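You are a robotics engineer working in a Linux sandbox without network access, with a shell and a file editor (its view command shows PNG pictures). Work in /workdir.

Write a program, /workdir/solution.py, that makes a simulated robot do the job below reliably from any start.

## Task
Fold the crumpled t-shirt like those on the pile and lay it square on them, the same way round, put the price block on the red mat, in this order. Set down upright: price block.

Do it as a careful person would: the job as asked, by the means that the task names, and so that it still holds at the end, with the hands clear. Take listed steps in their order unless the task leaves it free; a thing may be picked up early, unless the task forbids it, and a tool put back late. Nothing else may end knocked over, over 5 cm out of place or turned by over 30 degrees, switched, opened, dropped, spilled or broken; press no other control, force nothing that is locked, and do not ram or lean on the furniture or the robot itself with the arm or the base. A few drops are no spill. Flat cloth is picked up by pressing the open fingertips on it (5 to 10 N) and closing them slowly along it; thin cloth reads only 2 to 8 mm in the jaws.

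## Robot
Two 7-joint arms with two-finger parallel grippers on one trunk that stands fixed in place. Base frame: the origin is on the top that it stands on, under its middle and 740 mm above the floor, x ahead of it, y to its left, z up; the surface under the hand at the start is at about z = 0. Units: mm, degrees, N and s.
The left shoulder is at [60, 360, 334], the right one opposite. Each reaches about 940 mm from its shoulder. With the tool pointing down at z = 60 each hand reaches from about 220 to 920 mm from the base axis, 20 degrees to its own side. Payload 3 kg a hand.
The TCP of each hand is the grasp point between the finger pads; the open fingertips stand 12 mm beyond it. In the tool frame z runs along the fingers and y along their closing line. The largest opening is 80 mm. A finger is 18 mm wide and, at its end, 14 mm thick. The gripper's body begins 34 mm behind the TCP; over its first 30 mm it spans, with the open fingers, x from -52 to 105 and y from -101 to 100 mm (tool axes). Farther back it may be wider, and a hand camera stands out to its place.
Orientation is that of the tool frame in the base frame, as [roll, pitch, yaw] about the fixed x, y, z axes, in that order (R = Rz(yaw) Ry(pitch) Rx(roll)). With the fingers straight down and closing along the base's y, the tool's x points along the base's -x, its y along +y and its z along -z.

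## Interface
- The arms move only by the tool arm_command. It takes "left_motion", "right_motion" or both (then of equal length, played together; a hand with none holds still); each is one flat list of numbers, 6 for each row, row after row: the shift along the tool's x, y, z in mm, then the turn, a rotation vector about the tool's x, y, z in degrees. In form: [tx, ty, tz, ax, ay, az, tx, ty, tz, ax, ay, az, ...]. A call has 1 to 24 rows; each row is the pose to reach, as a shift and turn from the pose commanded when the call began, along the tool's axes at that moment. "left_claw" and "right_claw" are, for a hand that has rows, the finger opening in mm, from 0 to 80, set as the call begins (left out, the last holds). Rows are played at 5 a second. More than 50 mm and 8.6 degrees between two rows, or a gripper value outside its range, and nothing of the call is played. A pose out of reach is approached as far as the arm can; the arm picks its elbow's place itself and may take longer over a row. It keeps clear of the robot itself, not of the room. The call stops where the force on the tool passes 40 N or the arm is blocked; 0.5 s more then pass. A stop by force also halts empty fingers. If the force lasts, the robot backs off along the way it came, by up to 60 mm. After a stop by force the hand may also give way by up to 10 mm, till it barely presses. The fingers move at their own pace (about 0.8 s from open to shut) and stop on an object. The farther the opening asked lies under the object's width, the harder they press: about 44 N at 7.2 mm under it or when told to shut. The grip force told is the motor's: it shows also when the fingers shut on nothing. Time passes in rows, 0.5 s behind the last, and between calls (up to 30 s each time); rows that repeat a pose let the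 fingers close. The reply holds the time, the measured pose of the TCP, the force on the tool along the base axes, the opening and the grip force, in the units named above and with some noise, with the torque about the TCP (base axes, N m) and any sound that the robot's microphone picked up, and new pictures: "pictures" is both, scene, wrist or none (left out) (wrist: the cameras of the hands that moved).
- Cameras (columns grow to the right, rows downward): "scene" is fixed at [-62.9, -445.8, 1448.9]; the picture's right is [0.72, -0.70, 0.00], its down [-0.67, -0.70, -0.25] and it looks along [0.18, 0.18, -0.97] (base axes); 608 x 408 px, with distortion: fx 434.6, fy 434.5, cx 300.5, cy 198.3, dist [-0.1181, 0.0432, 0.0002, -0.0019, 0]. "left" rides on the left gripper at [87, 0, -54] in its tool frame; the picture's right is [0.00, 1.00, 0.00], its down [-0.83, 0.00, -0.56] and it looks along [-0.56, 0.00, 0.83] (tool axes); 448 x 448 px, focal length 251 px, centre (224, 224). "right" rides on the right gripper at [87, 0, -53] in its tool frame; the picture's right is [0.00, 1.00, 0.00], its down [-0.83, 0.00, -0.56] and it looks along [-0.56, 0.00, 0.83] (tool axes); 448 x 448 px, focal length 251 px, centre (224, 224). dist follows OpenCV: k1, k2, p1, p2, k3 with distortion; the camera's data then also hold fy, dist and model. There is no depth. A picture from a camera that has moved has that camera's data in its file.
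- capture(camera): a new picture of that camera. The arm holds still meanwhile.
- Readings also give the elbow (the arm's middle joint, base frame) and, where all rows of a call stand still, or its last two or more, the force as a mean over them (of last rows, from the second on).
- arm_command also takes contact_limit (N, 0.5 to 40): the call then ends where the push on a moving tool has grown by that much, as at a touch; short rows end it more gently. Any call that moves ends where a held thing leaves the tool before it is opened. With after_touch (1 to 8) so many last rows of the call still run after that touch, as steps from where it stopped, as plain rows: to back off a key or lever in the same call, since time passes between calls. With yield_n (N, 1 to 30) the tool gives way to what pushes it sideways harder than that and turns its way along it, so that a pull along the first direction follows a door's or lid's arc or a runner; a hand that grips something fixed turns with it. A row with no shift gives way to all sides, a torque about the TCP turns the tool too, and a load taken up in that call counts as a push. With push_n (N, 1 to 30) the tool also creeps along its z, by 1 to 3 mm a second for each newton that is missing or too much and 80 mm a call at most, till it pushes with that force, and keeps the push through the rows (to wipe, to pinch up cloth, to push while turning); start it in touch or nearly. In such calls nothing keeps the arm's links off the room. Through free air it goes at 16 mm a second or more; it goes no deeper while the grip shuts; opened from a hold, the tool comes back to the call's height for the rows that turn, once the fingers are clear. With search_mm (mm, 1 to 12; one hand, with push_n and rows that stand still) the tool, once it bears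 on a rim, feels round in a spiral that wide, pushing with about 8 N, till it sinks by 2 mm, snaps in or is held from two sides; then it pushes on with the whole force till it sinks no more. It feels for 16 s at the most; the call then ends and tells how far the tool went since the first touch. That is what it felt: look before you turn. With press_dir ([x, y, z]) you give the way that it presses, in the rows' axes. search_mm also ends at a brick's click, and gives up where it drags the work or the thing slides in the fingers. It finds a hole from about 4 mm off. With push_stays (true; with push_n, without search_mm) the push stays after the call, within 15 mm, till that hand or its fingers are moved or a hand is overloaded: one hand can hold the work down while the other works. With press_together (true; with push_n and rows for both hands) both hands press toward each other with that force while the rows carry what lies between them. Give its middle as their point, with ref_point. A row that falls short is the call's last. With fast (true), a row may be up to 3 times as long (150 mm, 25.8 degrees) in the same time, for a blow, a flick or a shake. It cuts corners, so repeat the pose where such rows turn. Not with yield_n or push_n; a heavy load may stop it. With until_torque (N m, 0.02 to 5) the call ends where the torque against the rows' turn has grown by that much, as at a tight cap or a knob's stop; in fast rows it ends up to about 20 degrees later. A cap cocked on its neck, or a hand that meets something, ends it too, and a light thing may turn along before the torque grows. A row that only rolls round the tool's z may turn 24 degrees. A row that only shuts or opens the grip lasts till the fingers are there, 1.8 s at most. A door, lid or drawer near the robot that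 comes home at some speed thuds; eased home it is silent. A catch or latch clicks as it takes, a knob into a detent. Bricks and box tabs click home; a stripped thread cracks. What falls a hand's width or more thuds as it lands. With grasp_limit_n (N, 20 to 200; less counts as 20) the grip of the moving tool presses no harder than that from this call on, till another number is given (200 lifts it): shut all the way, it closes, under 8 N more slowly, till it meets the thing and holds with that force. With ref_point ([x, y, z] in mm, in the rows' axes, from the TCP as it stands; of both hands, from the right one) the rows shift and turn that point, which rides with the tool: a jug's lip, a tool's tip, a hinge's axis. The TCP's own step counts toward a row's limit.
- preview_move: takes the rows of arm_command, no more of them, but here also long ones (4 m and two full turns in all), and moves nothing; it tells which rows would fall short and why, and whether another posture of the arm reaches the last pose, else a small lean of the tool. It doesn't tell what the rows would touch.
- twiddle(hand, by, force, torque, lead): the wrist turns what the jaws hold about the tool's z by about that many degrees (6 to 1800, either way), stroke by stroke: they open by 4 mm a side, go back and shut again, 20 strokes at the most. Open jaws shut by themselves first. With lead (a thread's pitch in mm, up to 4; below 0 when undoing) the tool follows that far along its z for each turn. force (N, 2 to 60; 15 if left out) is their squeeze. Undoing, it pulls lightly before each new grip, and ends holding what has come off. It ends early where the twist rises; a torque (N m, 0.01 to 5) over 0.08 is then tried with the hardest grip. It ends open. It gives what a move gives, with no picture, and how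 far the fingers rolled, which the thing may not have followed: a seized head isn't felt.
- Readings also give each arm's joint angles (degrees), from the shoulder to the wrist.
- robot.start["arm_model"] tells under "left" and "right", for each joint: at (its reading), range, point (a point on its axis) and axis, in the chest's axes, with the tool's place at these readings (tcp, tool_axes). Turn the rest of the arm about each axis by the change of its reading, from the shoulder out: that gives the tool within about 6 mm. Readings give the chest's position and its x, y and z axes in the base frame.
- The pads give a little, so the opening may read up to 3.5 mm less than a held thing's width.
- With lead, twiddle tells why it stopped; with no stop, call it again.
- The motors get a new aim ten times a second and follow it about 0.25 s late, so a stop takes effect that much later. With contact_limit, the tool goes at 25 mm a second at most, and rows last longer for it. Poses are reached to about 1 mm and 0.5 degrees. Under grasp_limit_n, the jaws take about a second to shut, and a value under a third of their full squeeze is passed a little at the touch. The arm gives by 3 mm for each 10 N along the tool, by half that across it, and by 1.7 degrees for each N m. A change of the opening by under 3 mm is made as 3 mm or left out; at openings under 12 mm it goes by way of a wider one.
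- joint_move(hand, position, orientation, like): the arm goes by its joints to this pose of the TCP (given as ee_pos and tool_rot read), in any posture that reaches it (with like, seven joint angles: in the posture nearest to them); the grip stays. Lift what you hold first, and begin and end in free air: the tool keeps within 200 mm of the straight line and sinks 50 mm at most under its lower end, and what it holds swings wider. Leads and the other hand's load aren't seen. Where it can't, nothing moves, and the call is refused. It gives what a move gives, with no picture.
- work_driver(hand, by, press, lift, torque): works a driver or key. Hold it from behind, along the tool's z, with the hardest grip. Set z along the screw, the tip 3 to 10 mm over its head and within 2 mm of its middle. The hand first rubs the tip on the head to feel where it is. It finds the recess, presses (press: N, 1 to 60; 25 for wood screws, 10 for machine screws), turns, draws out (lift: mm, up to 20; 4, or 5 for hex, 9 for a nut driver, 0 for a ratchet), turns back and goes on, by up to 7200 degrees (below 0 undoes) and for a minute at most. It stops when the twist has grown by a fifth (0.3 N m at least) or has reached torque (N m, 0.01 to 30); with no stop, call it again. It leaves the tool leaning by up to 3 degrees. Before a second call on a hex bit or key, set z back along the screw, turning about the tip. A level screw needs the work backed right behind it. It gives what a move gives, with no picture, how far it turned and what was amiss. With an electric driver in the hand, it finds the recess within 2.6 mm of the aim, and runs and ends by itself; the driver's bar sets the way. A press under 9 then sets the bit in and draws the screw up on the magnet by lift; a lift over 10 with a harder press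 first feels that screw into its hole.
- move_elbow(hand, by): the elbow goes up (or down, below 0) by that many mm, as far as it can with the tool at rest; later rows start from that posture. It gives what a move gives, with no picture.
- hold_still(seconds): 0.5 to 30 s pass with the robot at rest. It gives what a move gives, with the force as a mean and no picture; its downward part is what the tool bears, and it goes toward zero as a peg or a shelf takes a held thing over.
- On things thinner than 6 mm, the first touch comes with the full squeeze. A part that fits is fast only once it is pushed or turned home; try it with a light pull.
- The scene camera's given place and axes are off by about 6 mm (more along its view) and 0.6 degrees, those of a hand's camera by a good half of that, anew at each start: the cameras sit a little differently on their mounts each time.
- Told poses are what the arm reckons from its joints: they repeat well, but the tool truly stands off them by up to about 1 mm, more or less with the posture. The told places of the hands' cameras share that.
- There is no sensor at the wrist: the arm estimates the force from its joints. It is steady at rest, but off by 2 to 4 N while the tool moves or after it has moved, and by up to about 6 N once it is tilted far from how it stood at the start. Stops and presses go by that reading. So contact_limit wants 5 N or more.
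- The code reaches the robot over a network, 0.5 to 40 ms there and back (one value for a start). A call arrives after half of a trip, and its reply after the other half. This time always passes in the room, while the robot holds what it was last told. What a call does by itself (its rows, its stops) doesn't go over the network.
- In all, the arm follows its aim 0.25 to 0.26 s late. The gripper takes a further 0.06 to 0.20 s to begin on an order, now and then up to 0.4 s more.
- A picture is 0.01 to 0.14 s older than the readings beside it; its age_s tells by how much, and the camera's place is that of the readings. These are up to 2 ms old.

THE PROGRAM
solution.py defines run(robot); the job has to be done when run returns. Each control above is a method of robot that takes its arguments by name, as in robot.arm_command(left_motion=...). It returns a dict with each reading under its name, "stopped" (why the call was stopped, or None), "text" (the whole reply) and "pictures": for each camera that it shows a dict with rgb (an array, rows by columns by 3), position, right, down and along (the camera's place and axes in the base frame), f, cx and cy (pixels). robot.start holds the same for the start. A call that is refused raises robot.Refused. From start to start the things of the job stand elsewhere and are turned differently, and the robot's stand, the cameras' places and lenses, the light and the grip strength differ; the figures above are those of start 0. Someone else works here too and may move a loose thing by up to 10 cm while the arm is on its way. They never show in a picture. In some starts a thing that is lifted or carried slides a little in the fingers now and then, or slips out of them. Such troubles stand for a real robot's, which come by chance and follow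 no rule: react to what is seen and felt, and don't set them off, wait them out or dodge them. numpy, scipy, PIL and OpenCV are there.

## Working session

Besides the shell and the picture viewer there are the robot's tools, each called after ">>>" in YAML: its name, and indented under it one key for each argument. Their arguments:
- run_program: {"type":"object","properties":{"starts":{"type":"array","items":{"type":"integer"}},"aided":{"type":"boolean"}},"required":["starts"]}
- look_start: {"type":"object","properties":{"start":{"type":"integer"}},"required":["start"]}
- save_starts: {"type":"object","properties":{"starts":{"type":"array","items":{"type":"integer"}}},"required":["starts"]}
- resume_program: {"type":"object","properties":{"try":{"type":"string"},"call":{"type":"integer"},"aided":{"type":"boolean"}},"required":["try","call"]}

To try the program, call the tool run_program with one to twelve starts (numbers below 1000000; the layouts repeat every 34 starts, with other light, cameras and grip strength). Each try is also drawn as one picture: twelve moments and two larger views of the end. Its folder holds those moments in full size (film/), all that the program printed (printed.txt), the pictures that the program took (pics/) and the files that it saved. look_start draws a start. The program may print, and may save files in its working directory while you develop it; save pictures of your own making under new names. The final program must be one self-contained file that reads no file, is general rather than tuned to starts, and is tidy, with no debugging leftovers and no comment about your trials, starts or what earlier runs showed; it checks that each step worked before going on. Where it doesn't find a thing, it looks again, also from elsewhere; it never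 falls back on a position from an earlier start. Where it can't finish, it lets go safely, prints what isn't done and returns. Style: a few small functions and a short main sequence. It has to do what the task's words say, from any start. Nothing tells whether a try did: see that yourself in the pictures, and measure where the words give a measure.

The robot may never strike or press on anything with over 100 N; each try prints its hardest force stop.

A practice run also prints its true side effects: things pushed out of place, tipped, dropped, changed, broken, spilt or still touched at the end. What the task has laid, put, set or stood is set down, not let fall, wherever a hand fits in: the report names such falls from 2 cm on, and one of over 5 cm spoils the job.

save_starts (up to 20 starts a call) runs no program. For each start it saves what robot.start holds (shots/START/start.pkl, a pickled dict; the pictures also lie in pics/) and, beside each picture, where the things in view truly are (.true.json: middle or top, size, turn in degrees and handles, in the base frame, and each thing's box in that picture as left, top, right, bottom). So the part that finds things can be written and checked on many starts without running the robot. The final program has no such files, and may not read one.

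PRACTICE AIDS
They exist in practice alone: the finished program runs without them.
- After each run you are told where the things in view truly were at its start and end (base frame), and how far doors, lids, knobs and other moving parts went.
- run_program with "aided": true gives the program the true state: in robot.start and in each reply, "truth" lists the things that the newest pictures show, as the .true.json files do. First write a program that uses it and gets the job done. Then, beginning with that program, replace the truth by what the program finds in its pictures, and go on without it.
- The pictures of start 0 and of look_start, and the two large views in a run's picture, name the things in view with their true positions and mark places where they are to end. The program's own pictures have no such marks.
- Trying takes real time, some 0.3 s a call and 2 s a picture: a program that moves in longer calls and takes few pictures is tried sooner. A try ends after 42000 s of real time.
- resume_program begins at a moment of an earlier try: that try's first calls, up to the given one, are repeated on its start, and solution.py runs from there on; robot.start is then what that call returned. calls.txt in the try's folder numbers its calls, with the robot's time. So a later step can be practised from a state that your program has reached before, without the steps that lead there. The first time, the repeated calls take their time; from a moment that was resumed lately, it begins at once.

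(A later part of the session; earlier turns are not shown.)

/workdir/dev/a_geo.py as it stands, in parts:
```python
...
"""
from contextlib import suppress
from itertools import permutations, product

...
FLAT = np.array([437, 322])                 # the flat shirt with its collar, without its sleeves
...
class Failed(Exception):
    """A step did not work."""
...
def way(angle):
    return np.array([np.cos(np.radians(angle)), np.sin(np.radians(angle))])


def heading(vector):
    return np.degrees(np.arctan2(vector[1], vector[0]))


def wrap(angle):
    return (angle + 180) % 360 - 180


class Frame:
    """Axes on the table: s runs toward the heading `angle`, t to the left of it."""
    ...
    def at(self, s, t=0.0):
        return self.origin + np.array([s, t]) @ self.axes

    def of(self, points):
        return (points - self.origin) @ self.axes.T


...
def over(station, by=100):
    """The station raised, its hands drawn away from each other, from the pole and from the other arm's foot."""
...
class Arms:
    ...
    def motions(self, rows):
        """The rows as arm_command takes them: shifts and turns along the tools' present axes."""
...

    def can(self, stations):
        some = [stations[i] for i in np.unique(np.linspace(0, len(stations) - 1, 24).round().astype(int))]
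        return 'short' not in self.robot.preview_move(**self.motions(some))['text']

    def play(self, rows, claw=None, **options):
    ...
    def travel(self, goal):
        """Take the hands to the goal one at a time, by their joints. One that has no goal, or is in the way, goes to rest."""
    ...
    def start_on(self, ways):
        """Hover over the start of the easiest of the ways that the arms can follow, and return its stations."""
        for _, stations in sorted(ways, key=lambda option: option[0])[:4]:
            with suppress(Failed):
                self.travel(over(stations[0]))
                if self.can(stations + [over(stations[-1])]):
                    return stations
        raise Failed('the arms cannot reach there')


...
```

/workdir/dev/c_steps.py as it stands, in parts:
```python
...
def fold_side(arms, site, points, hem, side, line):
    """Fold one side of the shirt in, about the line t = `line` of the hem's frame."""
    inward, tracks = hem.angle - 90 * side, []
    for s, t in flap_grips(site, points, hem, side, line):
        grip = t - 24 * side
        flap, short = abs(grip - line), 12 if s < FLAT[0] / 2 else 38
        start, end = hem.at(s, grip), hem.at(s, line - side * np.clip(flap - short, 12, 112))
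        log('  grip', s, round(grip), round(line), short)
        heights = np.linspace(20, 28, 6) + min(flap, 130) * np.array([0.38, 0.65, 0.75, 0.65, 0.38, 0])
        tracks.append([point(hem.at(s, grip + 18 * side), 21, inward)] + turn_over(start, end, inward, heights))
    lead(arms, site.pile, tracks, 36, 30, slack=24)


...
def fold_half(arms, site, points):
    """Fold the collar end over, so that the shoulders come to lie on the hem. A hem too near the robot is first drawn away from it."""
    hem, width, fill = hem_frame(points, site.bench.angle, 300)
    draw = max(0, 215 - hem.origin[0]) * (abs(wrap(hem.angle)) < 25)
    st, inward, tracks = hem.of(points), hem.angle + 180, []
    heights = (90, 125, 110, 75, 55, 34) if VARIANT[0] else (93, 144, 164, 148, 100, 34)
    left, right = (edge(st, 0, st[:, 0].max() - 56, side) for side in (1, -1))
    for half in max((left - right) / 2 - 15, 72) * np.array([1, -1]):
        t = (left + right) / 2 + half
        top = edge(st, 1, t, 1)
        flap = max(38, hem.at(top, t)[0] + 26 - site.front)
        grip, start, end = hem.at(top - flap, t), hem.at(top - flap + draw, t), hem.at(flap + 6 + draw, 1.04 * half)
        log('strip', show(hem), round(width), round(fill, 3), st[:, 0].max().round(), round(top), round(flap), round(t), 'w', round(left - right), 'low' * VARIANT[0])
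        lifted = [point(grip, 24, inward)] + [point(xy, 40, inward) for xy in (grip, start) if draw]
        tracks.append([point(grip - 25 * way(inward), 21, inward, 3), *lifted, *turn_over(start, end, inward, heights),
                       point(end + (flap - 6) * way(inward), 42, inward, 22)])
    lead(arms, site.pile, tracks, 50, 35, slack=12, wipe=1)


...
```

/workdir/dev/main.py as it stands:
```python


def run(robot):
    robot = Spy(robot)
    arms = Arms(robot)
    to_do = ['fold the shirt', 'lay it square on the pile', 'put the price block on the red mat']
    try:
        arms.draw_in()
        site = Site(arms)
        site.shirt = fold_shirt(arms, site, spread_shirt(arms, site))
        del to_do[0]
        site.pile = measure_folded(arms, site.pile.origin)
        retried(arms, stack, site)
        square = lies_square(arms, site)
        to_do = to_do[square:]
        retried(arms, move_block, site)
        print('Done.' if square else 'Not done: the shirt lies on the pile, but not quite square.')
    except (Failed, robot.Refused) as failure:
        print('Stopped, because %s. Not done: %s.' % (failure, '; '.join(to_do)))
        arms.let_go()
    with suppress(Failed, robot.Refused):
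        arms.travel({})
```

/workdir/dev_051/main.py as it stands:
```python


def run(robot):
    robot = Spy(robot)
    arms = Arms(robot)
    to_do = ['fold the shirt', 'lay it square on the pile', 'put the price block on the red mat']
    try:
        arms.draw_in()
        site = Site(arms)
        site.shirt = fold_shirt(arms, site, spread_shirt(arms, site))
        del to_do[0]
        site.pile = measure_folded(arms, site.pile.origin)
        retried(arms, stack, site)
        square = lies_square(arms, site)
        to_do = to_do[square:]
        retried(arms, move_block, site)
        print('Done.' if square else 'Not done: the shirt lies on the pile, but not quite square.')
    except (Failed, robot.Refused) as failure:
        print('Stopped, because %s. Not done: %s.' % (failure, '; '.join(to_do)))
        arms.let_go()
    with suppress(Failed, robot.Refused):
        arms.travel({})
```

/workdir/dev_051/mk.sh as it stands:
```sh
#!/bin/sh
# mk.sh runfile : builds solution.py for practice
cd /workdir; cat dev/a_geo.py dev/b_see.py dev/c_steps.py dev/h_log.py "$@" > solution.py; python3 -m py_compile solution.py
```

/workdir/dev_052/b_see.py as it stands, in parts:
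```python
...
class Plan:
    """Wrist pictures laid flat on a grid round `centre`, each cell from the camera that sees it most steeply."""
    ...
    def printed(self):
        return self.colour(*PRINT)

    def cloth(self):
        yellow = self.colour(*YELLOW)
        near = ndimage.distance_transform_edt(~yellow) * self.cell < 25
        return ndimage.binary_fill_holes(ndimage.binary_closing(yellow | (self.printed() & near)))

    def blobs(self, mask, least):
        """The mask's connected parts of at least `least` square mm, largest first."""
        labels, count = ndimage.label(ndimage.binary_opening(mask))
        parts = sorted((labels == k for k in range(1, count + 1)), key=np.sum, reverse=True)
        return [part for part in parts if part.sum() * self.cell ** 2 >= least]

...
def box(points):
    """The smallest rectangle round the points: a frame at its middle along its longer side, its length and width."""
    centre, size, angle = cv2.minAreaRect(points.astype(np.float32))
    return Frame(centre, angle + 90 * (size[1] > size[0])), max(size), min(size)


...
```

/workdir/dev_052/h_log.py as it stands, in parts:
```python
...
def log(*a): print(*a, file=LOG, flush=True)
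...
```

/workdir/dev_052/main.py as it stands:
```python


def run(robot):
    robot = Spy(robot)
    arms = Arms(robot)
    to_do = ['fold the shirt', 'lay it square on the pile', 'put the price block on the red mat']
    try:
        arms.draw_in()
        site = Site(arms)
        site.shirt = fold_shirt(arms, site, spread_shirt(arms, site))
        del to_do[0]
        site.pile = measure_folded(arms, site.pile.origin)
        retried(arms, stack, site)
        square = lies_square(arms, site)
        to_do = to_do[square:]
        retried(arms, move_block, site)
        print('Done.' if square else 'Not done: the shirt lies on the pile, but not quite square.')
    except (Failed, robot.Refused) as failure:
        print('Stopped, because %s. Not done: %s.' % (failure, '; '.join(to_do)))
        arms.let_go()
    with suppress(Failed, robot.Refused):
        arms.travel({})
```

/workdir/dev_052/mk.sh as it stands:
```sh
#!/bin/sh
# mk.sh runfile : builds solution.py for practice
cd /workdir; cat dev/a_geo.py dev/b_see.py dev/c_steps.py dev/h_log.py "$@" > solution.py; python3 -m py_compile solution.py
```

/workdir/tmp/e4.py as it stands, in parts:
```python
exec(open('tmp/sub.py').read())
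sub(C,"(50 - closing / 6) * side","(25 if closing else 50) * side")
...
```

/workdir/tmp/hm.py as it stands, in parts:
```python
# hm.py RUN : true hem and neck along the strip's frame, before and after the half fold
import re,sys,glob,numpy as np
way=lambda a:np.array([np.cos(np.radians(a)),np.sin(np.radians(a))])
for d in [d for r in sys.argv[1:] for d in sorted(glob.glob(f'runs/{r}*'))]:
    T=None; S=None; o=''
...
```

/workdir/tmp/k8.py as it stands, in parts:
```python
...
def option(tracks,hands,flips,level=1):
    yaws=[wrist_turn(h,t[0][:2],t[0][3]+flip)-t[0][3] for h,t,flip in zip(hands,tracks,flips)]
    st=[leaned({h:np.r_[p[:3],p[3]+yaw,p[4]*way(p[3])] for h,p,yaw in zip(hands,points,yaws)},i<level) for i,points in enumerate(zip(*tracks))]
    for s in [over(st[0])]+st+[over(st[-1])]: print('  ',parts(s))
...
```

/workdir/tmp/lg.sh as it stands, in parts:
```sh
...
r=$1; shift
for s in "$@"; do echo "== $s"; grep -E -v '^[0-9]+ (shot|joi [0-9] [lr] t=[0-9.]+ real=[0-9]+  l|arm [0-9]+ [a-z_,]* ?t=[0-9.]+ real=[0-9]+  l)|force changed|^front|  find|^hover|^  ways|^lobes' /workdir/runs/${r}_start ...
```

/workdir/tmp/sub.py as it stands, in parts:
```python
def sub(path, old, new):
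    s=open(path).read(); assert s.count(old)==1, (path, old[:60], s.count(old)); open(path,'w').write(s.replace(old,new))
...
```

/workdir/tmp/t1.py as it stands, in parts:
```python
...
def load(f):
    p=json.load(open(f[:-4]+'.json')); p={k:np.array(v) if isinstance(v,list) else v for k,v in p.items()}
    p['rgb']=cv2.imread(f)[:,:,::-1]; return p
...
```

```bash
cd /workdir; python3 - <<'E'
exec(open('tmp/sub.py').read())
sub(A, '''    def can(self, stations):
        some = [stations[i] for i in np.unique(np.linspace(0, len(stations) - 1, 24).round().astype(int))]
        return 'short' not in self.robot.preview_move(**self.motions(some))['text']
''', '''    def shortfall(self, stations):
        """How far the arms would fall short of the stations, in mm or in thirds of a degree."""
        some = [stations[i] for i in np.unique(np.linspace(0, len(stations) - 1, 24).round().astype(int))]
        text = self.robot.preview_move(**self.motions(some))['text']
        misses = [max(float(mm), 3 * float(turn), 1) for mm, turn in re.findall(r'short by ([\\d.]+) mm and ([\\d.]+)', text)]
        return max(misses, default=np.inf) if 'short' in text else 0
''')
sub(A, '''        for _, stations in sorted(ways, key=lambda option: option[0])[:4]:
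            with suppress(Failed):
                self.travel(over(stations[0]))
                if self.can(stations + [over(stations[-1])]):
                    return stations
        raise Failed('the arms cannot reach there')
''', '''        least, best = 8.5, None
        for _, stations in sorted(ways, key=lambda option: option[0])[:6]:
            with suppress(Failed):
                self.travel(over(stations[0]))
                short = self.shortfall(stations + [over(stations[-1])])
                if short == 0:
                    return stations
                if short < least:
                    least, best = short, stations
        if best is None:
            raise Failed('the arms cannot reach there')
        self.travel(over(best[0]))
        return best
''')
sub(A, "from contextlib import suppress\n", "import re\nfrom contextlib import suppress\n")
sub(C, '''        flap, short = abs(grip - line), 12 if s < FLAT[0] / 2 else 38
        start, end = hem.at(s, grip), hem.at(s, line - side * np.clip(flap - short, 12, 112))
        log('  grip', s, round(grip), round(line), short)
''', '''        flap = abs(grip - line)
        laid = flap - 12 if s < FLAT[0] / 2 else min(flap - 38, 0.67 * flap)
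        start, end = hem.at(s, grip), hem.at(s, line - side * np.clip(laid, 12, 105))
        log('  grip', s, round(grip), round(line), round(laid))
''')
sub(C, "heights = (90, 125, 110, 75, 55, 34) if VARIANT[0] else (93, 144, 164, 148, 100, 34)", "heights, more = ((90, 125, 110, 75, 55, 34), 16) if VARIANT[0] else ((92, 135, 130, 95, 62, 34), 12)")
sub(C, "hem.at(flap + 6 + draw, 1.04 * half)", "hem.at(flap + 6 + draw - more, 1.04 * half)")
E
sh dev/mk.sh dev/main.py; cat tmp/hm.py; cat tmp/fin.py; python3 tmp/hm.py 052
```

```text
# hm.py RUN : true hem and neck along the strip's frame, before and after the half fold
import re,sys,glob,numpy as np
way=lambda a:np.array([np.cos(np.radians(a)),np.sin(np.radians(a))])
for d in [d for r in sys.argv[1:] for d in sorted(glob.glob(f'runs/{r}*'))]:
    T=None; S=None; o=''
    for l in open(d+'/log.txt'):
        m=re.match(r'\d+ shot \w+ (\[\(.*)',l)
        if m:
            T=eval(m.group(1))[0]
            if S: o+=' -> '+f(T)+' top %d'%T[3]; break
        m=re.match(r'strip \[ *(-?\d+)\. +(-?\d+)\.\] (-?[\d.]+) \S+ \S+ \S+ (.*)',l)
        if m and T:
            c=np.array([float(m.group(1)),float(m.group(2))]); a=float(m.group(3)); dr=max(0,215-c[0])*(abs(a)<25)
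            f=lambda T:'hem %s neck %s'%([int((np.array(p[:2])-c)@way(a)-dr*(T is not S)) for p in T[0][:2]],[int((np.array(T[1][:2])-c)@way(a)-dr*(T is not S)),int((np.array(T[1][:2])-c)@way(a+90)),int(T[1][2])])
            if not S: S=T; o='draw %d %s | %s'%(dr,m.group(4),f(T))
    print(d[5:].replace('_start',' '),o)
# fin.py RUN : the packet before the pull and the stack after it, with the true pile drawn in
exec(open('tmp/t1.py').read().split("if __name__")[0]); exec(open('tmp/lay.py').read().split("if __name__")[0])
import re
ims=[]
for d in [d for r in sys.argv[1:] for d in sorted(glob.glob(f'runs/{r}*'))]:
    L=open(d+'/log.txt').read().split('\n'); fs=sorted(f for f in glob.glob(d+'/pics/*.png') if '/000_' not in f); k=0; pile=None; drawn=False; last=None; neck=None
    for l in L:
        if re.match(r'\d+ shot',l):
            k+=1
            if '[([' in l: neck=eval(l[l.index('[(['):])[0]
        m=re.match(r'folded \[ *(-?\d+)\. +(-?\d+)\.\] (-?[\d.]+) (\d+)x(\d+) top (\d+)',l)
        if l.startswith('truepile'): pile=Frame(eval(l[8:])[:2],eval(l[8:])[2])
        if l.startswith('draw'):
            drawn=l; show_=[(last,20,None)] if last else []
        if m:
            v=list(map(float,m.groups())); last=(k,v)
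            if pile is None:
                p=LAY[int(d.split('start')[1])%34].get('pile',v[:3]); pile=Frame(p[:2],p[2])
            if drawn:
                for (kk,v),z,pl_ in show_+[(last,52,pile)]:
                    P=[load(f) for f in fs[kk-2:kk]]; pl=Plan(P,np.array(v[:2]),165,cell=1.05,z=z); im=show(pl); txt='%s %dx%d'%(d[5:].replace('_start',' '),v[3],v[4])
                    if pl_:
                        for e,c in ((0,(0,0,255)),(25,(255,0,0))): cv2.polylines(im,[np.int32([px(pl,pile.at(a*(114+e),b*(94+e))) for a,b in ((1,1),(1,-1),(-1,-1),(-1,1))])],True,c,1)
                        txt=drawn[:9]+(' neck %s hem %s'%(pile.of(np.array(neck[1][:2])).round().astype(int),pile.of(np.mean(neck[0][:2],0)[:2]).round().astype(int)) if neck else '')
                    cv2.putText(im,txt,(4,14),0,.45,(255,255,255),1); ims.append(im)
                show_=[]
sheet(ims,1920)
052 104 draw 156 432 50 70 w 174 low | hem [10, 12] neck [427, 7, -8] -> hem [-7, 5] neck [5, 12, 6] top 43
052 105 draw 0 427 38 71 w 188 low | hem [7, 11] neck [427, 4, 2] -> hem [7, 11] neck [427, 4, 2] top 34
052 107 draw 144 423 44 75 w 175 low | hem [8, 12] neck [417, 7, -17] -> hem [-13, -10] neck [13, -7, 19] top 55
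052 109 draw 150 431 54 77 w 172  | hem [23, 12] neck [421, 17, -15] -> hem [5, 0] neck [29, 10, 40] top 58
052 111 draw 112 436 45 68 w 162  | hem [3, 29] neck [426, 13, -2] -> hem [2, 21] neck [22, 31, 31] top 51
052 119 draw 149 424 45 75 w 178  | hem [8, 17] neck [420, -1, -14] -> hem [-6, -1] neck [30, -6, 33] top 63
052 125 
052 133 draw 156 425 41 66 w 171  | hem [17, 17] neck [424, -10, -10] -> hem [10, 12] neck [19, -3, 41] top 59
052 38 draw 0 427 38 79 w 186  | hem [10, 11] neck [425, 8, 2] -> hem [10, 11] neck [425, 8, 2] top 43
052 58 draw 143 423 50 78 w 168  | hem [10, 5] neck [416, 16, -18] -> hem [-14, -19] neck [35, 6, 37] top 66
052 68 draw 0 423 38 74 w 194 low | hem [12, 11] neck [429, -8, 2] -> hem [12, 11] neck [429, -8, 2] top 34
052 89 draw 125 432 38 76 w 191 low | hem [12, 11] neck [427, -8, 2] -> hem [-22, -19] neck [6, -3, 6] top 44
```

>>> run_program:
  starts: [136,139,140,142,144,147,129,122,130,134,135,125]
  aided: true

```text
start 136: the program ran to its end; ended at 315 s after 171 calls; force stops 0; side effects: none; picture: runs/053_start136/film.png
truly, at the start (base frame, mm): yellow t-shirt middle [201.0, -65.0, 28.0], its own corners (two of the hem, then the upper outer ends) [[136.0, -63.0, 2.0], [184.0, -141.0, 2.0], [220.0, -160.0, 1.0], [139.0, 4.0, 1.0]], the middle of its top edge [303.0, -62.0, 2.0], 20% lying open; price block middle [71.0, -716.0, 17.0], turned -60.0 degrees; red mat top [25.0, -575.0, 3.0], turned -90.0 degrees
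truly, at the end (base frame, mm): yellow t-shirt middle [275.0, -485.0, 53.0], its own corners (two of the hem, then the upper outer ends) [[371.0, -418.0, 53.0], [382.0, -495.0, 58.0], [260.0, -480.0, 47.0], [263.0, -432.0, 54.0]], the middle of its top edge [373.0, -472.0, 54.0], 27% lying open; price block middle [22.0, -577.0, 20.0], turned -90.0 degrees; red mat top [25.0, -575.0, 3.0], turned -90.0 degrees
Done.

start 139: the program ran to its end; ended at 335 s after 192 calls; force stops 1, the hardest at 49 N; side effects: none; picture: runs/053_start139/film.png
truly, at the start (base frame, mm): yellow t-shirt middle [166.0, -113.0, 28.0], its own corners (two of the hem, then the upper outer ends) [[109.0, -80.0, 2.0], [114.0, -171.0, 2.0], [137.0, -206.0, 1.0], [145.0, -22.0, 1.0]], the middle of its top edge [256.0, -159.0, 2.0], 20% lying open; price block middle [132.0, -719.0, 17.0], turned -151.0 degrees; red mat top [25.0, -575.0, 3.0], turned -90.0 degrees
truly, at the end (base frame, mm): yellow t-shirt middle [289.0, -516.0, 54.0], its own corners (two of the hem, then the upper outer ends) [[391.0, -516.0, 51.0], [380.0, -562.0, 59.0], [271.0, -520.0, 53.0], [301.0, -446.0, 51.0]], the middle of its top edge [388.0, -555.0, 62.0], 27% lying open; price block middle [26.0, -577.0, 20.0], turned -90.0 degrees; red mat top [25.0, -575.0, 3.0], turned -90.0 degrees
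Done.

start 140: the program ran to its end; ended at 302 s after 171 calls; force stops 0; side effects: none; picture: runs/053_start140/film.png
truly, at the start (base frame, mm): yellow t-shirt middle [188.0, -71.0, 28.0], its own corners (two of the hem, then the upper outer ends) [[123.0, -59.0, 2.0], [161.0, -143.0, 2.0], [194.0, -167.0, 1.0], [136.0, 7.0, 1.0]], the middle of its top edge [289.0, -81.0, 2.0], 20% lying open; price block middle [10.0, -755.0, 17.0], turned 105.0 degrees; red mat top [25.0, -575.0, 3.0], turned -90.0 degrees; folded yellow t-shirt middle [250.0, -614.0, 31.0], turned -68.0 degrees; folded yellow t-shirt middle [258.0, -606.0, 10.0], turned -71.0 degrees
truly, at the end (base frame, mm): yellow t-shirt middle [242.0, -611.0, 54.0], its own corners (two of the hem, then the upper outer ends) [[327.0, -522.0, 53.0], [353.0, -603.0, 50.0], [232.0, -612.0, 54.0], [192.0, -563.0, 57.0]], the middle of its top edge [332.0, -566.0, 48.0], 29% lying open; price block middle [24.0, -576.0, 20.0], turned 60.0 degrees; red mat top [25.0, -575.0, 3.0], turned -90.0 degrees
Done.

start 142: the program ran to its end; ended at 309 s after 171 calls; force stops 0; side effects: none; picture: runs/053_start142/film.png
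truly, at the start (base frame, mm): yellow t-shirt middle [210.0, -62.0, 28.0], its own corners (two of the hem, then the upper outer ends) [[150.0, -35.0, 2.0], [165.0, -126.0, 2.0], [191.0, -157.0, 1.0], [179.0, 26.0, 1.0]], the middle of its top edge [305.0, -98.0, 2.0], 21% lying open; price block middle [93.0, -698.0, 17.0], turned -29.0 degrees; red mat top [25.0, -575.0, 3.0], turned -90.0 degrees; folded yellow t-shirt middle [248.0, -493.0, 31.0], turned -85.0 degrees; folded yellow t-shirt middle [253.0, -481.0, 10.0], turned -88.0 degrees
truly, at the end (base frame, mm): yellow t-shirt middle [248.0, -489.0, 53.0], its own corners (two of the hem, then the upper outer ends) [[344.0, -438.0, 52.0], [344.0, -516.0, 51.0], [260.0, -471.0, 54.0], [228.0, -391.0, 53.0]], the middle of its top edge [352.0, -472.0, 50.0], 28% lying open; price block middle [24.0, -575.0, 20.0], turned -105.0 degrees; red mat top [25.0, -575.0, 3.0], turned -90.0 degrees
Done.

start 144: the program ran to its end; ended at 369 s after 200 calls; force stops 0; side effects: none; picture: runs/053_start144/film.png
truly, at the start (base frame, mm): yellow t-shirt middle [238.0, -102.0, 28.0], its own corners (two of the hem, then the upper outer ends) [[173.0, -90.0, 2.0], [210.0, -174.0, 2.0], [243.0, -198.0, 1.0], [186.0, -24.0, 1.0]], the middle of its top edge [339.0, -113.0, 2.0], 20% lying open; price block middle [-21.0, -793.0, 17.0], turned -71.0 degrees; red mat top [25.0, -575.0, 3.0], turned -90.0 degrees; folded yellow t-shirt middle [279.0, -558.0, 31.0], turned -70.0 degrees; folded yellow t-shirt middle [287.0, -549.0, 10.0], turned -72.0 degrees
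truly, at the end (base frame, mm): yellow t-shirt middle [266.0, -550.0, 53.0], its own corners (two of the hem, then the upper outer ends) [[357.0, -480.0, 57.0], [381.0, -540.0, 57.0], [254.0, -530.0, 47.0], [237.0, -512.0, 63.0]], the middle of its top edge [358.0, -517.0, 48.0], 29% lying open; price block middle [24.0, -591.0, 20.0], turned -90.0 degrees; red mat top [25.0, -575.0, 3.0], turned -90.0 degrees
Done.

start 147: the program ran to its end; ended at 317 s after 172 calls; force stops 1, the hardest at 55 N; side effects: none; picture: runs/053_start147/film.png
truly, at the start (base frame, mm): yellow t-shirt middle [213.0, -135.0, 28.0], its own corners (two of the hem, then the upper outer ends) [[155.0, -106.0, 2.0], [166.0, -197.0, 2.0], [191.0, -229.0, 1.0], [185.0, -46.0, 1.0]], the middle of its top edge [307.0, -174.0, 2.0], 21% lying open; price block middle [44.0, -687.0, 17.0], turned 74.0 degrees; red mat top [25.0, -575.0, 3.0], turned -90.0 degrees
truly, at the end (base frame, mm): yellow t-shirt middle [232.0, -487.0, 54.0], its own corners (two of the hem, then the upper outer ends) [[323.0, -427.0, 56.0], [328.0, -495.0, 57.0], [221.0, -484.0, 47.0], [219.0, -423.0, 54.0]], the middle of its top edge [333.0, -470.0, 52.0], 26% lying open; price block middle [26.0, -589.0, 20.0], turned 90.0 degrees; red mat top [25.0, -575.0, 3.0], turned -90.0 degrees
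Done.

start 129: the program ran to its end; ended at 402 s after 210 calls; force stops 0; side effects: none; picture: runs/053_start129/film.png
truly, at the start (base frame, mm): yellow t-shirt middle [168.0, 60.0, 28.0], its own corners (two of the hem, then the upper outer ends) [[224.0, 27.0, 2.0], [218.0, 119.0, 2.0], [195.0, 152.0, 1.0], [190.0, -31.0, 1.0]], the middle of its top edge [76.0, 104.0, 2.0], 21% lying open; price block middle [345.0, 818.0, 17.0], turned -127.0 degrees; red mat top [325.0, 575.0, 3.0], turned 90.0 degrees; folded yellow t-shirt middle [127.0, 640.0, 31.0], turned 101.0 degrees; folded yellow t-shirt middle [116.0, 628.0, 10.0], turned 99.0 degrees
truly, at the end (base frame, mm): yellow t-shirt middle [138.0, 654.0, 51.0], its own corners (two of the hem, then the upper outer ends) [[43.0, 614.0, 57.0], [46.0, 684.0, 53.0], [96.0, 634.0, 46.0], [106.0, 670.0, 53.0]], the middle of its top edge [36.0, 642.0, 50.0], 29% lying open; price block middle [324.0, 572.0, 20.0], turned -90.0 degrees; red mat top [325.0, 575.0, 3.0], turned 90.0 degrees
Done.

start 122: the program ran to its end; ended at 211 s after 106 calls; force stops 0; side effects: none; picture: runs/053_start122/film.png
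truly, at the start (base frame, mm): yellow t-shirt middle [121.0, 106.0, 28.0], its own corners (two of the hem, then the upper outer ends) [[180.0, 79.0, 2.0], [167.0, 169.0, 2.0], [140.0, 201.0, 1.0], [152.0, 18.0, 1.0]], the middle of its top edge [26.0, 142.0, 2.0], 20% lying open; price block middle [273.0, 655.0, 17.0], turned 165.0 degrees; red mat top [275.0, 525.0, 3.0], turned 90.0 degrees; folded yellow t-shirt middle [43.0, 563.0, 31.0], turned 82.0 degrees; folded yellow t-shirt middle [33.0, 566.0, 10.0], turned 79.0 degrees
truly, at the end (base frame, mm): yellow t-shirt middle [304.0, -78.0, -5.0], its own corners (two of the hem, then the upper outer ends) [[121.0, 32.0, 25.0], [212.0, 102.0, 24.0], [408.0, -90.0, -62.0], [392.0, -143.0, 15.0]], the middle of its top edge [381.0, -198.0, -84.0], 43% lying open; price block middle [273.0, 655.0, 17.0], turned 165.0 degrees; red mat top [275.0, 525.0, 3.0], turned 90.0 degrees
Stopped, because an arm did not get there: stopped in row 9 (right hand): the arm was blocked (forearm on the other arm); the commanded pose is now the measured one. Not done: fold the shirt; lay it square on the pile; put the price block on the red mat.

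start 130: the program ran to its end; ended at 381 s after 206 calls; force stops 0; side effects: none; picture: runs/053_start130/film.png
truly, at the start (base frame, mm): yellow t-shirt middle [185.0, 102.0, 28.0], its own corners (two of the hem, then the upper outer ends) [[250.0, 96.0, 2.0], [205.0, 176.0, 2.0], [171.0, 197.0, 1.0], [243.0, 29.0, 1.0]], the middle of its top edge [83.0, 104.0, 2.0], 20% lying open; price block middle [408.0, 815.0, 17.0], turned 102.0 degrees; red mat top [375.0, 575.0, 3.0], turned 90.0 degrees; folded yellow t-shirt middle [171.0, 565.0, 31.0], turned 66.0 degrees; folded yellow t-shirt middle [161.0, 560.0, 10.0], turned 64.0 degrees
truly, at the end (base frame, mm): yellow t-shirt middle [166.0, 547.0, 50.0], its own corners (two of the hem, then the upper outer ends) [[59.0, 544.0, 52.0], [114.0, 694.0, 43.0], [147.0, 552.0, 50.0], [150.0, 567.0, 52.0]], the middle of its top edge [66.0, 572.0, 49.0], 33% lying open; price block middle [376.0, 575.0, 20.0], turned 90.0 degrees; red mat top [375.0, 575.0, 3.0], turned 90.0 degrees
Not done: the shirt lies on the pile, but not quite square.

start 134: the program ran to its end; ended at 323 s after 170 calls; force stops 0; side effects: none; picture: runs/053_start134/film.png
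truly, at the start (base frame, mm): yellow t-shirt middle [263.0, 155.0, 28.0], its own corners (two of the hem, then the upper outer ends) [[328.0, 156.0, 2.0], [276.0, 231.0, 2.0], [239.0, 248.0, 1.0], [328.0, 89.0, 1.0]], the middle of its top edge [161.0, 146.0, 2.0], 20% lying open; price block middle [401.0, 729.0, 17.0], turned 59.0 degrees; red mat top [375.0, 575.0, 3.0], turned 90.0 degrees; folded yellow t-shirt middle [186.0, 603.0, 31.0], turned 112.0 degrees; folded yellow t-shirt middle [179.0, 595.0, 10.0], turned 110.0 degrees
truly, at the end (base frame, mm): yellow t-shirt middle [206.0, 620.0, 55.0], its own corners (two of the hem, then the upper outer ends) [[134.0, 544.0, 56.0], [103.0, 615.0, 52.0], [227.0, 595.0, 50.0], [240.0, 549.0, 54.0]], the middle of its top edge [111.0, 582.0, 50.0], 27% lying open; price block middle [377.0, 576.0, 20.0], turned 90.0 degrees; red mat top [375.0, 575.0, 3.0], turned 90.0 degrees
Done.

start 135: the program ran to its end; ended at 317 s after 175 calls; force stops 0; side effects: none; picture: runs/053_start135/film.png
truly, at the start (base frame, mm): yellow t-shirt middle [303.0, 66.0, 28.0], its own corners (two of the hem, then the upper outer ends) [[358.0, 30.0, 2.0], [357.0, 122.0, 2.0], [336.0, 157.0, 1.0], [320.0, -26.0, 1.0]], the middle of its top edge [214.0, 116.0, 2.0], 20% lying open; price block middle [331.0, 747.0, 17.0], turned 29.0 degrees; red mat top [425.0, 525.0, 3.0], turned 90.0 degrees; folded yellow t-shirt middle [204.0, 548.0, 31.0], turned 111.0 degrees; folded yellow t-shirt middle [196.0, 540.0, 10.0], turned 109.0 degrees
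truly, at the end (base frame, mm): yellow t-shirt middle [230.0, 548.0, 54.0], its own corners (two of the hem, then the upper outer ends) [[153.0, 490.0, 52.0], [133.0, 556.0, 50.0], [241.0, 525.0, 49.0], [261.0, 516.0, 59.0]], the middle of its top edge [133.0, 509.0, 44.0], 27% lying open; price block middle [425.0, 524.0, 20.0], turned 45.0 degrees; red mat top [425.0, 525.0, 3.0], turned 90.0 degrees
Done.

start 125: the program ran to its end; ended at 343 s after 176 calls; force stops 0; side effects: none; picture: runs/053_start125/film.png
truly, at the start (base frame, mm): yellow t-shirt middle [302.0, -274.0, 28.0], its own corners (two of the hem, then the upper outer ends) [[367.0, -275.0, 2.0], [317.0, -199.0, 2.0], [280.0, -180.0, 1.0], [366.0, -342.0, 1.0]], the middle of its top edge [200.0, -281.0, 2.0], 21% lying open; price block middle [456.0, 343.0, 17.0], turned 89.0 degrees; red mat top [425.0, 225.0, 3.0], turned 90.0 degrees; folded yellow t-shirt middle [219.0, 135.0, 31.0], turned 70.0 degrees; folded yellow t-shirt middle [209.0, 132.0, 10.0], turned 67.0 degrees
truly, at the end (base frame, mm): yellow t-shirt middle [239.0, 138.0, 54.0], its own corners (two of the hem, then the upper outer ends) [[126.0, 101.0, 53.0], [155.0, 180.0, 51.0], [276.0, 182.0, 51.0], [247.0, 75.0, 51.0]], the middle of its top edge [136.0, 165.0, 46.0], 27% lying open; price block middle [424.0, 239.0, 20.0], turned 90.0 degrees; red mat top [425.0, 225.0, 3.0], turned 90.0 degrees
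Done.
```

```bash
cd /workdir; python3 tmp/hm.py 053; grep -E "STOP|FAILED|NOT DONE|preview" runs/053_start*/log.txt | sed -E 's/runs.053_start//;s/log.txt//;s/ real=[0-9]*//' | cut -c1-210; python3 tmp/fin.py 053
```

```text
053 122 
053 125 draw 113 437 43 73 w 184  | hem [11, 23] neck [431, 2, -6] -> hem [-14, 2] neck [-14, 5, 9] top 43
053 129 draw 0 418 38 87 w 204  | hem [9, 29] neck [430, 1, 2] -> hem [-1, 6] neck [-6, -2, 28] top 61
053 130 draw 154 425 42 75 w 190 low | hem [10, 15] neck [423, -2, -6] -> hem [-1, 5] neck [-17, -9, 6] top 37
053 134 draw 160 434 49 76 w 181 low | hem [17, 11] neck [426, 15, -7] -> hem [-10, -4] neck [7, 11, 34] top 48
053 135 draw 127 430 38 76 w 182  | hem [19, 23] neck [429, 11, 2] -> hem [4, 8] neck [-5, 9, 9] top 39
053 136 draw 0 429 38 75 w 182 low | hem [9, 14] neck [432, 1, 2] -> hem [-16, -11] neck [-11, 0, 8] top 41
053 139 draw 0 435 38 68 w 186  | hem [12, 20] neck [425, 6, 2] -> hem [1, 1] neck [0, 19, 23] top 40
053 140 draw 0 424 38 73 w 181  | hem [4, 12] neck [425, -2, 2] -> hem [-11, -1] neck [0, -3, 6] top 40
053 142 draw 0 422 38 79 w 194  | hem [4, 12] neck [424, -8, 2] -> hem [0, 8] neck [-6, -14, 7] top 38
053 144 draw 0 429 38 74 w 184 low | hem [11, 13] neck [429, -1, 2] -> hem [-18, -15] neck [-12, 3, 7] top 44
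053 147 draw 0 429 38 72 w 180  | hem [6, 26] neck [427, 4, 2] -> hem [-10, 4] neck [-11, 14, 7] top 39
122/:38 arm 6 contact_limit t=67.8 STOP row 6 (right hand): force changed by as much as was asked; the command l(151 249 330) F1 o3.8 j-60,12,163,-3 r(152 -248 330) F0 o2.2 j-59,8,163,-5
122/:102 arm 14 push_n t=201.4 STOP row 9 (right hand): the arm was blocked (forearm on the other arm); th l(235 -13 18) F5 o79.6 j23,-10,151,-45 r(333 -113 22) F3 o79.7 j19,19,156,35
129/:110 preview left hand would fall short: row 9 (row 9: the arm would meet the robot's body; short by 12.0 mm and 7.0 degrees; another posture of the arm reaches the last pose)
129/:112 preview left hand would fall short: row 9 (row 9: the arm would meet the robot's body; short by 6.0 mm and 3.0 degrees; another posture of the arm reaches the last pose)
129/:115 preview left hand would fall short: row 9 (row 9: the arm would meet the robot's body; short by 16.0 mm and 11.0 degrees; another posture of the arm reaches the last pose)
130/:FAILED fold_side it is not in the jaws
130/:NOT DONE fold_side
136/:39 arm 6 contact_limit t=70.4 STOP row 6 (right hand): force changed by as much as was asked; the command l(470 251 330) F1 o1.8 j-21,-12,140,-8 r(470 -253 330) F-1 o2.7 j-21,-13,140,-9
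139/:39 arm 6 contact_limit t=69.5 STOP row 6 (left hand): force changed by as much as was asked; the commande l(470 250 330) F-1 o2.0 j-20,-10,140,-7 r(470 -249 330) F0 o3.6 j-21,-13,140,-8
139/:64 arm 4  t=115.7 STOP row 4 (left hand): force passed its limit at 49 N (the readings are fr l(264 63 18) F2 o2.9 j18,0,159,2 r(548 23 15) F1 o2.4 j41,2,108,-2
139/:FAILED move_block the block has been moved
140/:39 arm 6 contact_limit t=70.4 STOP row 5 (right hand): force changed by as much as was asked; the command l(470 244 330) F1 o3.4 j-20,-11,140,-8 r(470 -244 329) F-2 o3.4 j-20,-13,140,-8
144/:39 arm 6 contact_limit t=72.4 STOP row 6 (left hand): force changed by as much as was asked; the commande l(470 252 330) F-1 o2.8 j-21,-12,140,-8 r(470 -251 331) F2 o3.4 j-21,-14,140,-9
144/:171 arm 13  t=327.0 STOP row 13 (right hand): the held thing left the tool; the commanded pose  l(330 640 480) F-1 o80.0 j-37,0,134,-11 r(18 -602 50) F2 o0.0 j10,-14,158,-3
144/:FAILED move_block an arm did not get there: stopped in row 13 (right hand): the held thing left the tool; the commanded pose is now the measured one
147/:64 arm 4  t=113.8 STOP row 4 (left hand): force passed its limit at 55 N (the readings are fr l(265 63 17) F7 o2.5 j19,0,159,-1 r(548 22 15) F2 o2.2 j41,1,109,-1
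```

View /workdir/tmp/v.jpg

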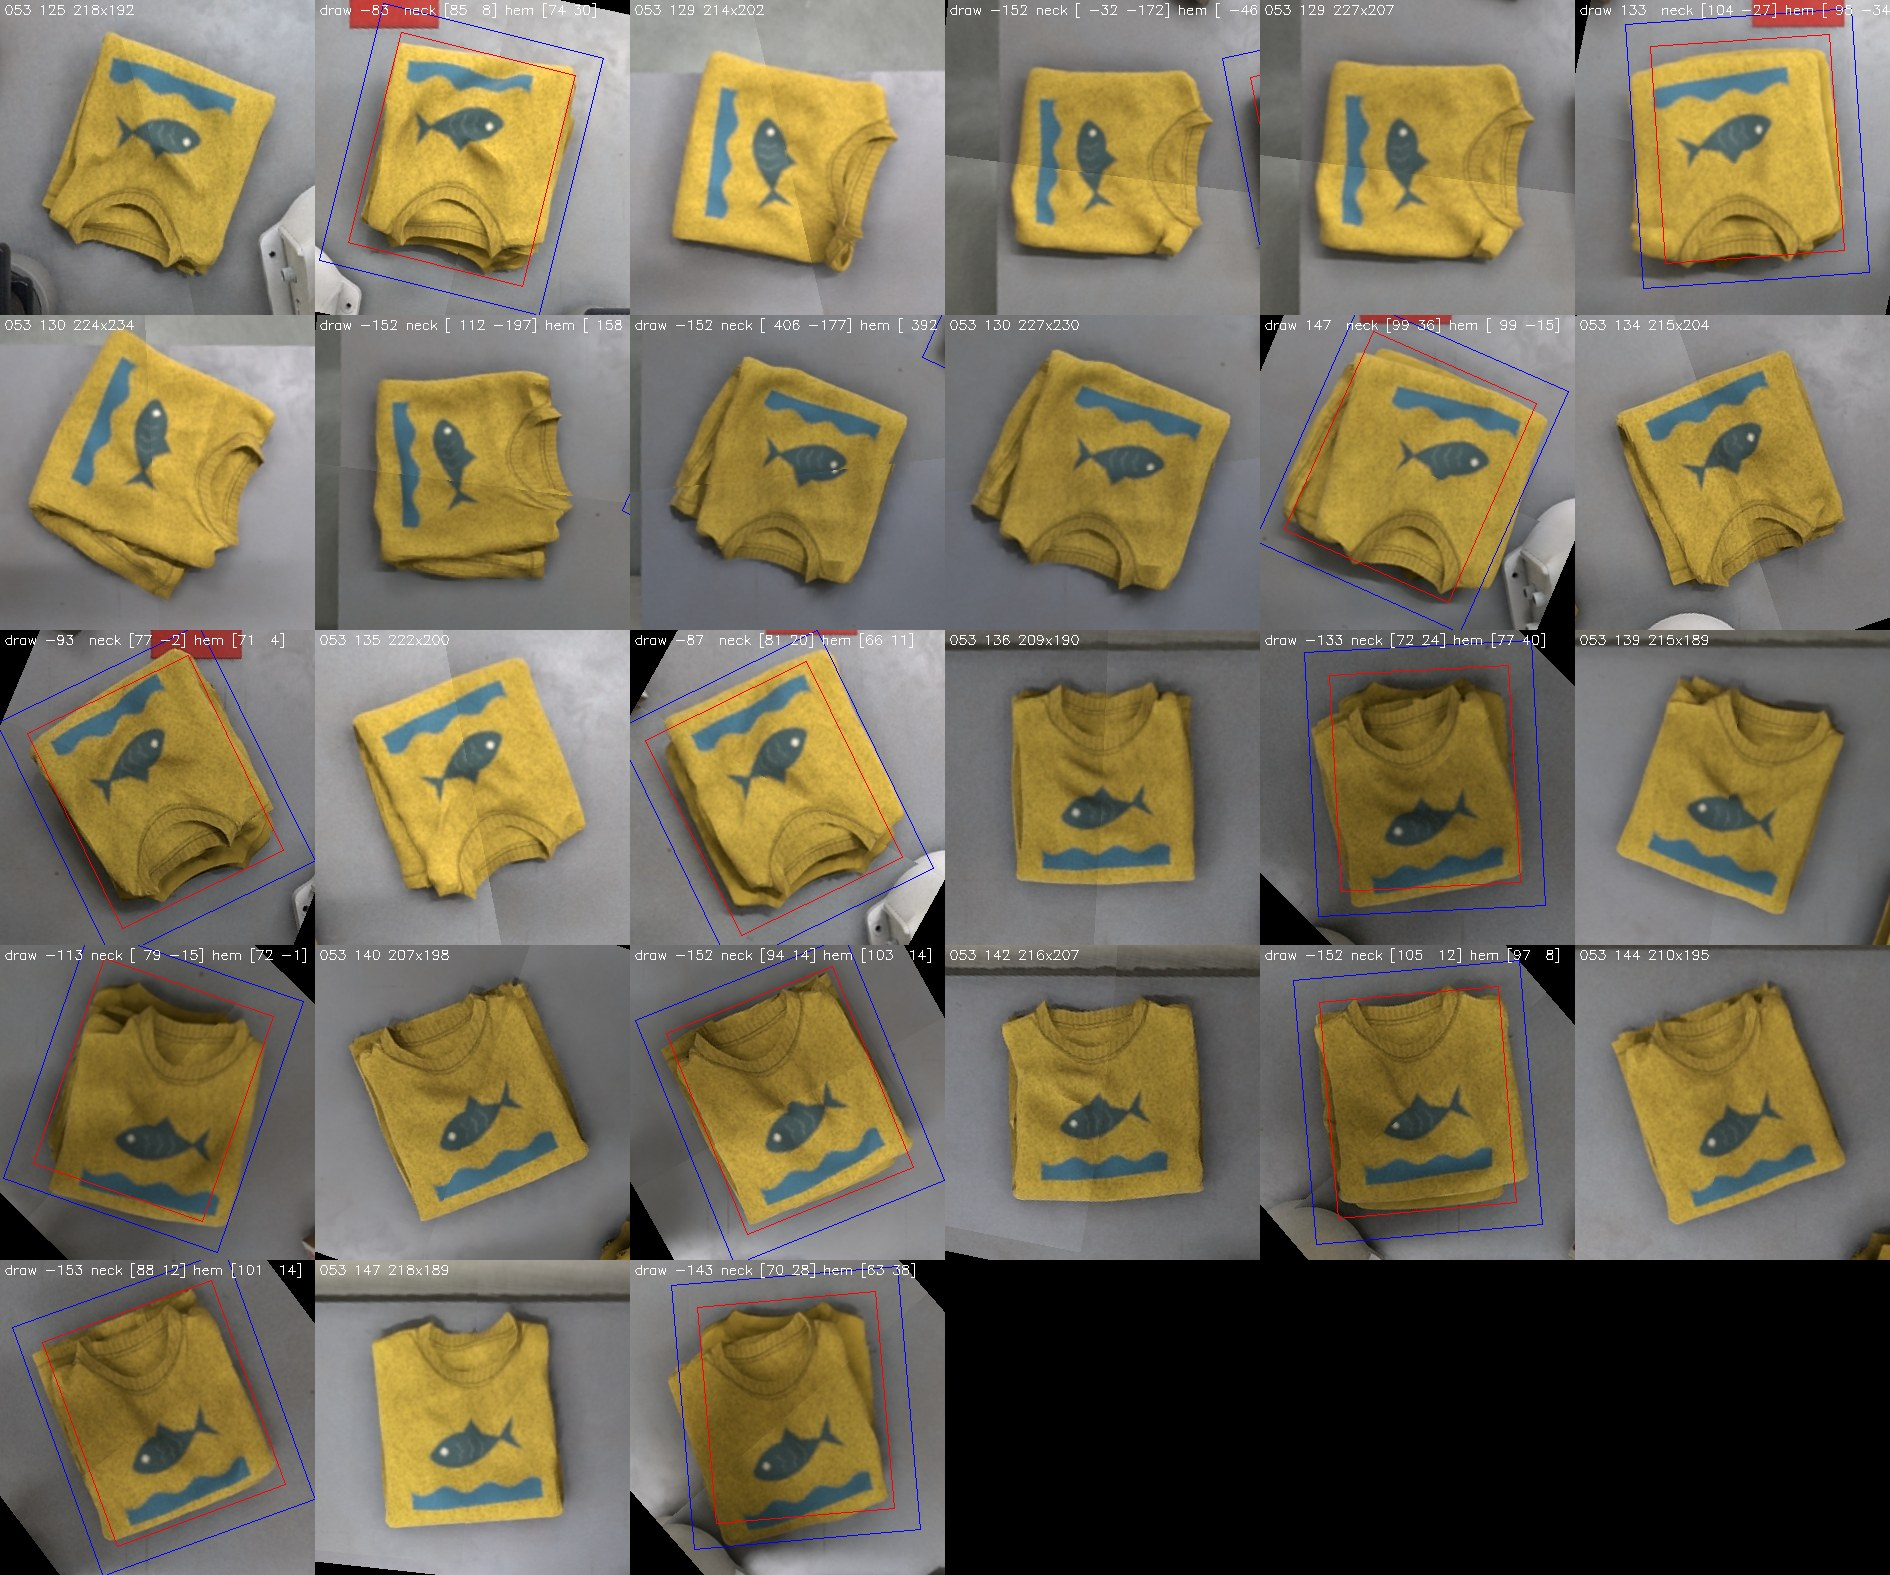

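```bash
cd /workdir; cat > tmp/land.py <<'E'
# land.py RUN.. : how the packet lands, going by its print, in the pile's measured frame
exec(open('tmp/t1.py').read().split("if __name__")[0])
import re
def mark(P,c,z,keep=None):
    pl=Plan(P,np.array(c),190,cell=1.0,z=z); m=pl.printed()&pl.cloth()
    if keep is not None: m&=keep(pl.xy)
    b=pl.blobs(m,800); 
    pts=np.vstack([pl.xy[x] for x in b[:2]])
    band=max(b[:2],key=lambda x:box(pl.xy[x])[1]); q=pl.xy[band]; w,v=np.linalg.eigh(np.cov(q.T)); a=heading(v[:,1])+90
    if way(a)@(pts.mean(0)-q.mean(0))<0: a+=180
    return Frame(pts.mean(0),wrap(a))
rows=[]
for d in [d for r in sys.argv[1:] for d in sorted(glob.glob(f'runs/{r}*'))]:
    L=open(d+'/log.txt').read().split('\n'); fs=sorted(f for f in glob.glob(d+'/pics/*.png') if '/000_' not in f); k=0; F=[]; dr=None; sq=''; sh=''; pile=None; st=False
    for l in L:
        if re.match(r'\d+ shot',l): k+=1
        m=re.match(r'folded \[ *(-?\d+)\. +(-?\d+)\.\] (-?[\d.]+) (\d+)x(\d+) top (\d+)',l)
        if m: F.append((k,list(map(float,m.groups()))))
        if l.startswith('stage') and pile is None: pile=F[-2][1]
        if l.startswith('landing'): sh=l; n=len(F)
        if l.startswith('draw'): dr=l
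        if l.startswith('square'): sq=l[7:]; e=len(F)
    if not sq: continue
    (k0,v0),(k1,v1)=F[n-1],F[e-1]; PF=Frame(pile[:2],pile[2]); pk=Frame(v0[:2],v0[2])
    try:
        a=mark([load(f) for f in fs[k0-2:k0]],v0[:2],v0[5],lambda xy:(abs(pk.of(xy))<125).all(2)); b=mark([load(f) for f in fs[k1-2:k1]],v1[:2],v1[5])
    except Exception as x: print(d,x); continue
    turn=wrap(b.angle-a.angle); c=b.at(*a.of(pk.origin))
    lo,hi=np.array([float(x) for x in re.findall(r'-?\d+\.',sq)]).reshape(2,2)
    print(d[5:].replace('_start',' '),dr[5:22].ljust(18),'%dx%d'%(v0[3],v0[4]),'pre %3d'%wrap(pk.angle-PF.angle),'prt %3d'%wrap(a.angle-pk.angle),a.of(pk.origin).round().astype(int),'aim',re.findall(r'-?\d+',sh)[:2],'-> ang %3d'%wrap(pk.angle+turn-PF.angle),'c',PF.of(c).round().astype(int),'sq',((lo+hi)/2).round().astype(int),(hi-lo).astype(int),'pile %dx%d'%(pile[3],pile[4]))
E
python3 tmp/land.py 051 052 053
```

```text
051 104 132 [-83.  62.] 6  230x190 pre   3 prt   2 [54 -5] aim ['0', '-2'] -> ang   0 c [-14  -2] sq [ 0 -9] [213 192] pile 225x185
051 105 -113 [-19. -52.]   217x191 pre   0 prt -178 [-76  -2] aim ['0', '0'] -> ang   2 c [0 3] sq [-4  0] [199 188] pile 223x185
051 107 -78 [ -1. -52.] 6  216x192 pre   1 prt   8 [ 73 -31] aim ['-4', '0'] -> ang  10 c [-13  -8] sq [-16  -8] [217 190] pile 225x186
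051 108 -142 [-66. -68.]   226x200 pre   0 prt -176 [-70   8] aim ['14', '-14'] -> ang   0 c [  5 -19] sq [ 6 -8] [208 193] pile 223x190
051 109 137 [-83.  49.] 6  230x189 pre   1 prt   4 [ 51 -16] aim ['0', '0'] -> ang   0 c [-14 -11] sq [-1 -9] [210 186] pile 225x185
runs/051_start111 need at least one array to concatenate
051 112 -98 [-16. -47.] 6  221x182 pre   0 prt   0 [74 10] aim ['0', '0'] -> ang   1 c [  1 -12] sq [-2 -6] [206 181] pile 226x185
051 114 -108 [-29. -44.]   211x176 pre   1 prt   0 [64  7] aim ['0', '0'] -> ang   3 c [-6  0] sq [-4  2] [201 179] pile 225x184
051 119 153 [-84.  18.] 5  232x205 pre   0 prt   5 [71 -5] aim ['0', '0'] -> ang   0 c [-2 -7] sq [ -4 -12] [212 197] pile 225x184
051 125 -83 [  2. -49.] 6  226x187 pre   1 prt   1 [71  4] aim ['0', '0'] -> ang   2 c [3 2] sq [-2  0] [213 192] pile 224x183
051 133 118 [-57.  74.] 5  234x213 pre   2 prt   4 [ 74 -21] aim ['0', '0'] -> ang   0 c [ 7 -1] sq [ 1 -6] [206 201] pile 227x186
051 59 -107 [-29. -50.]   216x188 pre  -1 prt   4 [70 -8] aim ['0', '0'] -> ang   4 c [-7  3] sq [-4  0] [205 191] pile 226x186
052 104 137 [-73.  62.] 6  218x188 pre   3 prt   3 [ 64 -11] aim ['0', '-2'] -> ang   4 c [-16   5] sq [ 6 10] [213 193] pile 224x185
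052 107 -83 [ -1. -53.] 6  208x194 pre   0 prt   2 [84  4] aim ['-2', '-2'] -> ang   0 c [  0 -15] sq [-5 -8] [194 181] pile 223x186
052 109 142 [-83.  59.] 5  231x194 pre   1 prt  -2 [66 22] aim ['0', '0'] -> ang   0 c [-7  2] sq [-6 -8] [211 189] pile 225x185
052 111 -92 [ -9. -52.] 6  206x192 pre   2 prt   1 [46 18] aim ['0', '0'] -> ang   3 c [-16 -21] sq [ 6 -7] [207 192] pile 226x186
052 119 147 [-80.  47.] 5  225x198 pre   1 prt   0 [71 -1] aim ['0', '0'] -> ang   9 c [ 3 18] sq [2 6] [213 193] pile 226x185
052 133 116 [-34.  54.] 6  232x196 pre   5 prt   1 [75 10] aim ['0', '0'] -> ang   2 c [-1 21] sq [-4  8] [209 201] pile 228x188
052 58 137 [-77.  64.] 6  232x192 pre   1 prt   3 [71  8] aim ['4', '-12'] -> ang   6 c [ 7 -1] sq [ 5 -6] [214 193] pile 224x184
052 89 -68 [ 16. -57.] 6  220x202 pre   0 prt   2 [103  -6] aim ['0', '0'] -> ang   5 c [  7 -22] sq [ -4 -12] [204 203] pile 223x184
053 125 -83 [ -1. -52.] 6  218x192 pre   0 prt   2 [75 10] aim ['0', '0'] -> ang  10 c [ -2 -19] sq [ -9 -12] [214 196] pile 225x184
053 129 133 [-79.  78.] 6  227x207 pre  76 prt   0 [66  5] aim ['0', '0'] -> ang  -2 c [-14   5] sq [-8 -6] [210 211] pile 225x186
053 130 147 [-81.  48.] 5  227x230 pre   2 prt   4 [ 70 -19] aim ['0', '0'] -> ang   5 c [ 0 13] sq [ 0 10] [207 225] pile 225x184
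053 134 -93 [-10. -58.] 6  215x204 pre   0 prt   3 [75 -3] aim ['0', '0'] -> ang   7 c [-13 -16] sq [-16 -12] [210 197] pile 225x185
053 135 -87 [ -4. -56.] 6  222x200 pre   0 prt   6 [79 -4] aim ['-10', '0'] -> ang   3 c [-8 -1] sq [-16   2] [202 193] pile 225x186
053 136 -133 [-65. -63.]   209x190 pre  -1 prt -178 [-75  -1] aim ['0', '0'] -> ang   9 c [-19   6] sq [-15   7] [212 192] pile 225x185
053 139 -113 [-28. -50.]   215x189 pre   0 prt 179 [-82 -10] aim ['0', '0'] -> ang   7 c [-19 -15] sq [-14 -12] [215 193] pile 225x185
053 140 -152 [-71. -34.]   207x198 pre   0 prt -175 [-72   6] aim ['0', '0'] -> ang   2 c [-5 -1] sq [0 4] [206 189] pile 225x185
053 142 -152 [-76. -37.]   216x207 pre  -1 prt -178 [-69   4] aim ['14', '-14'] -> ang   2 c [  4 -10] sq [ 7 -4] [206 199] pile 223x190
053 144 -153 [-73. -34.]   210x195 pre   0 prt -177 [-80   8] aim ['0', '0'] -> ang   1 c [-4  2] sq [0 7] [211 188] pile 223x186
053 147 -143 [-77. -53.]   218x189 pre   0 prt -177 [-82   3] aim ['0', '0'] -> ang  13 c [-19  15] sq [-22  16] [217 198] pile 226x184
```

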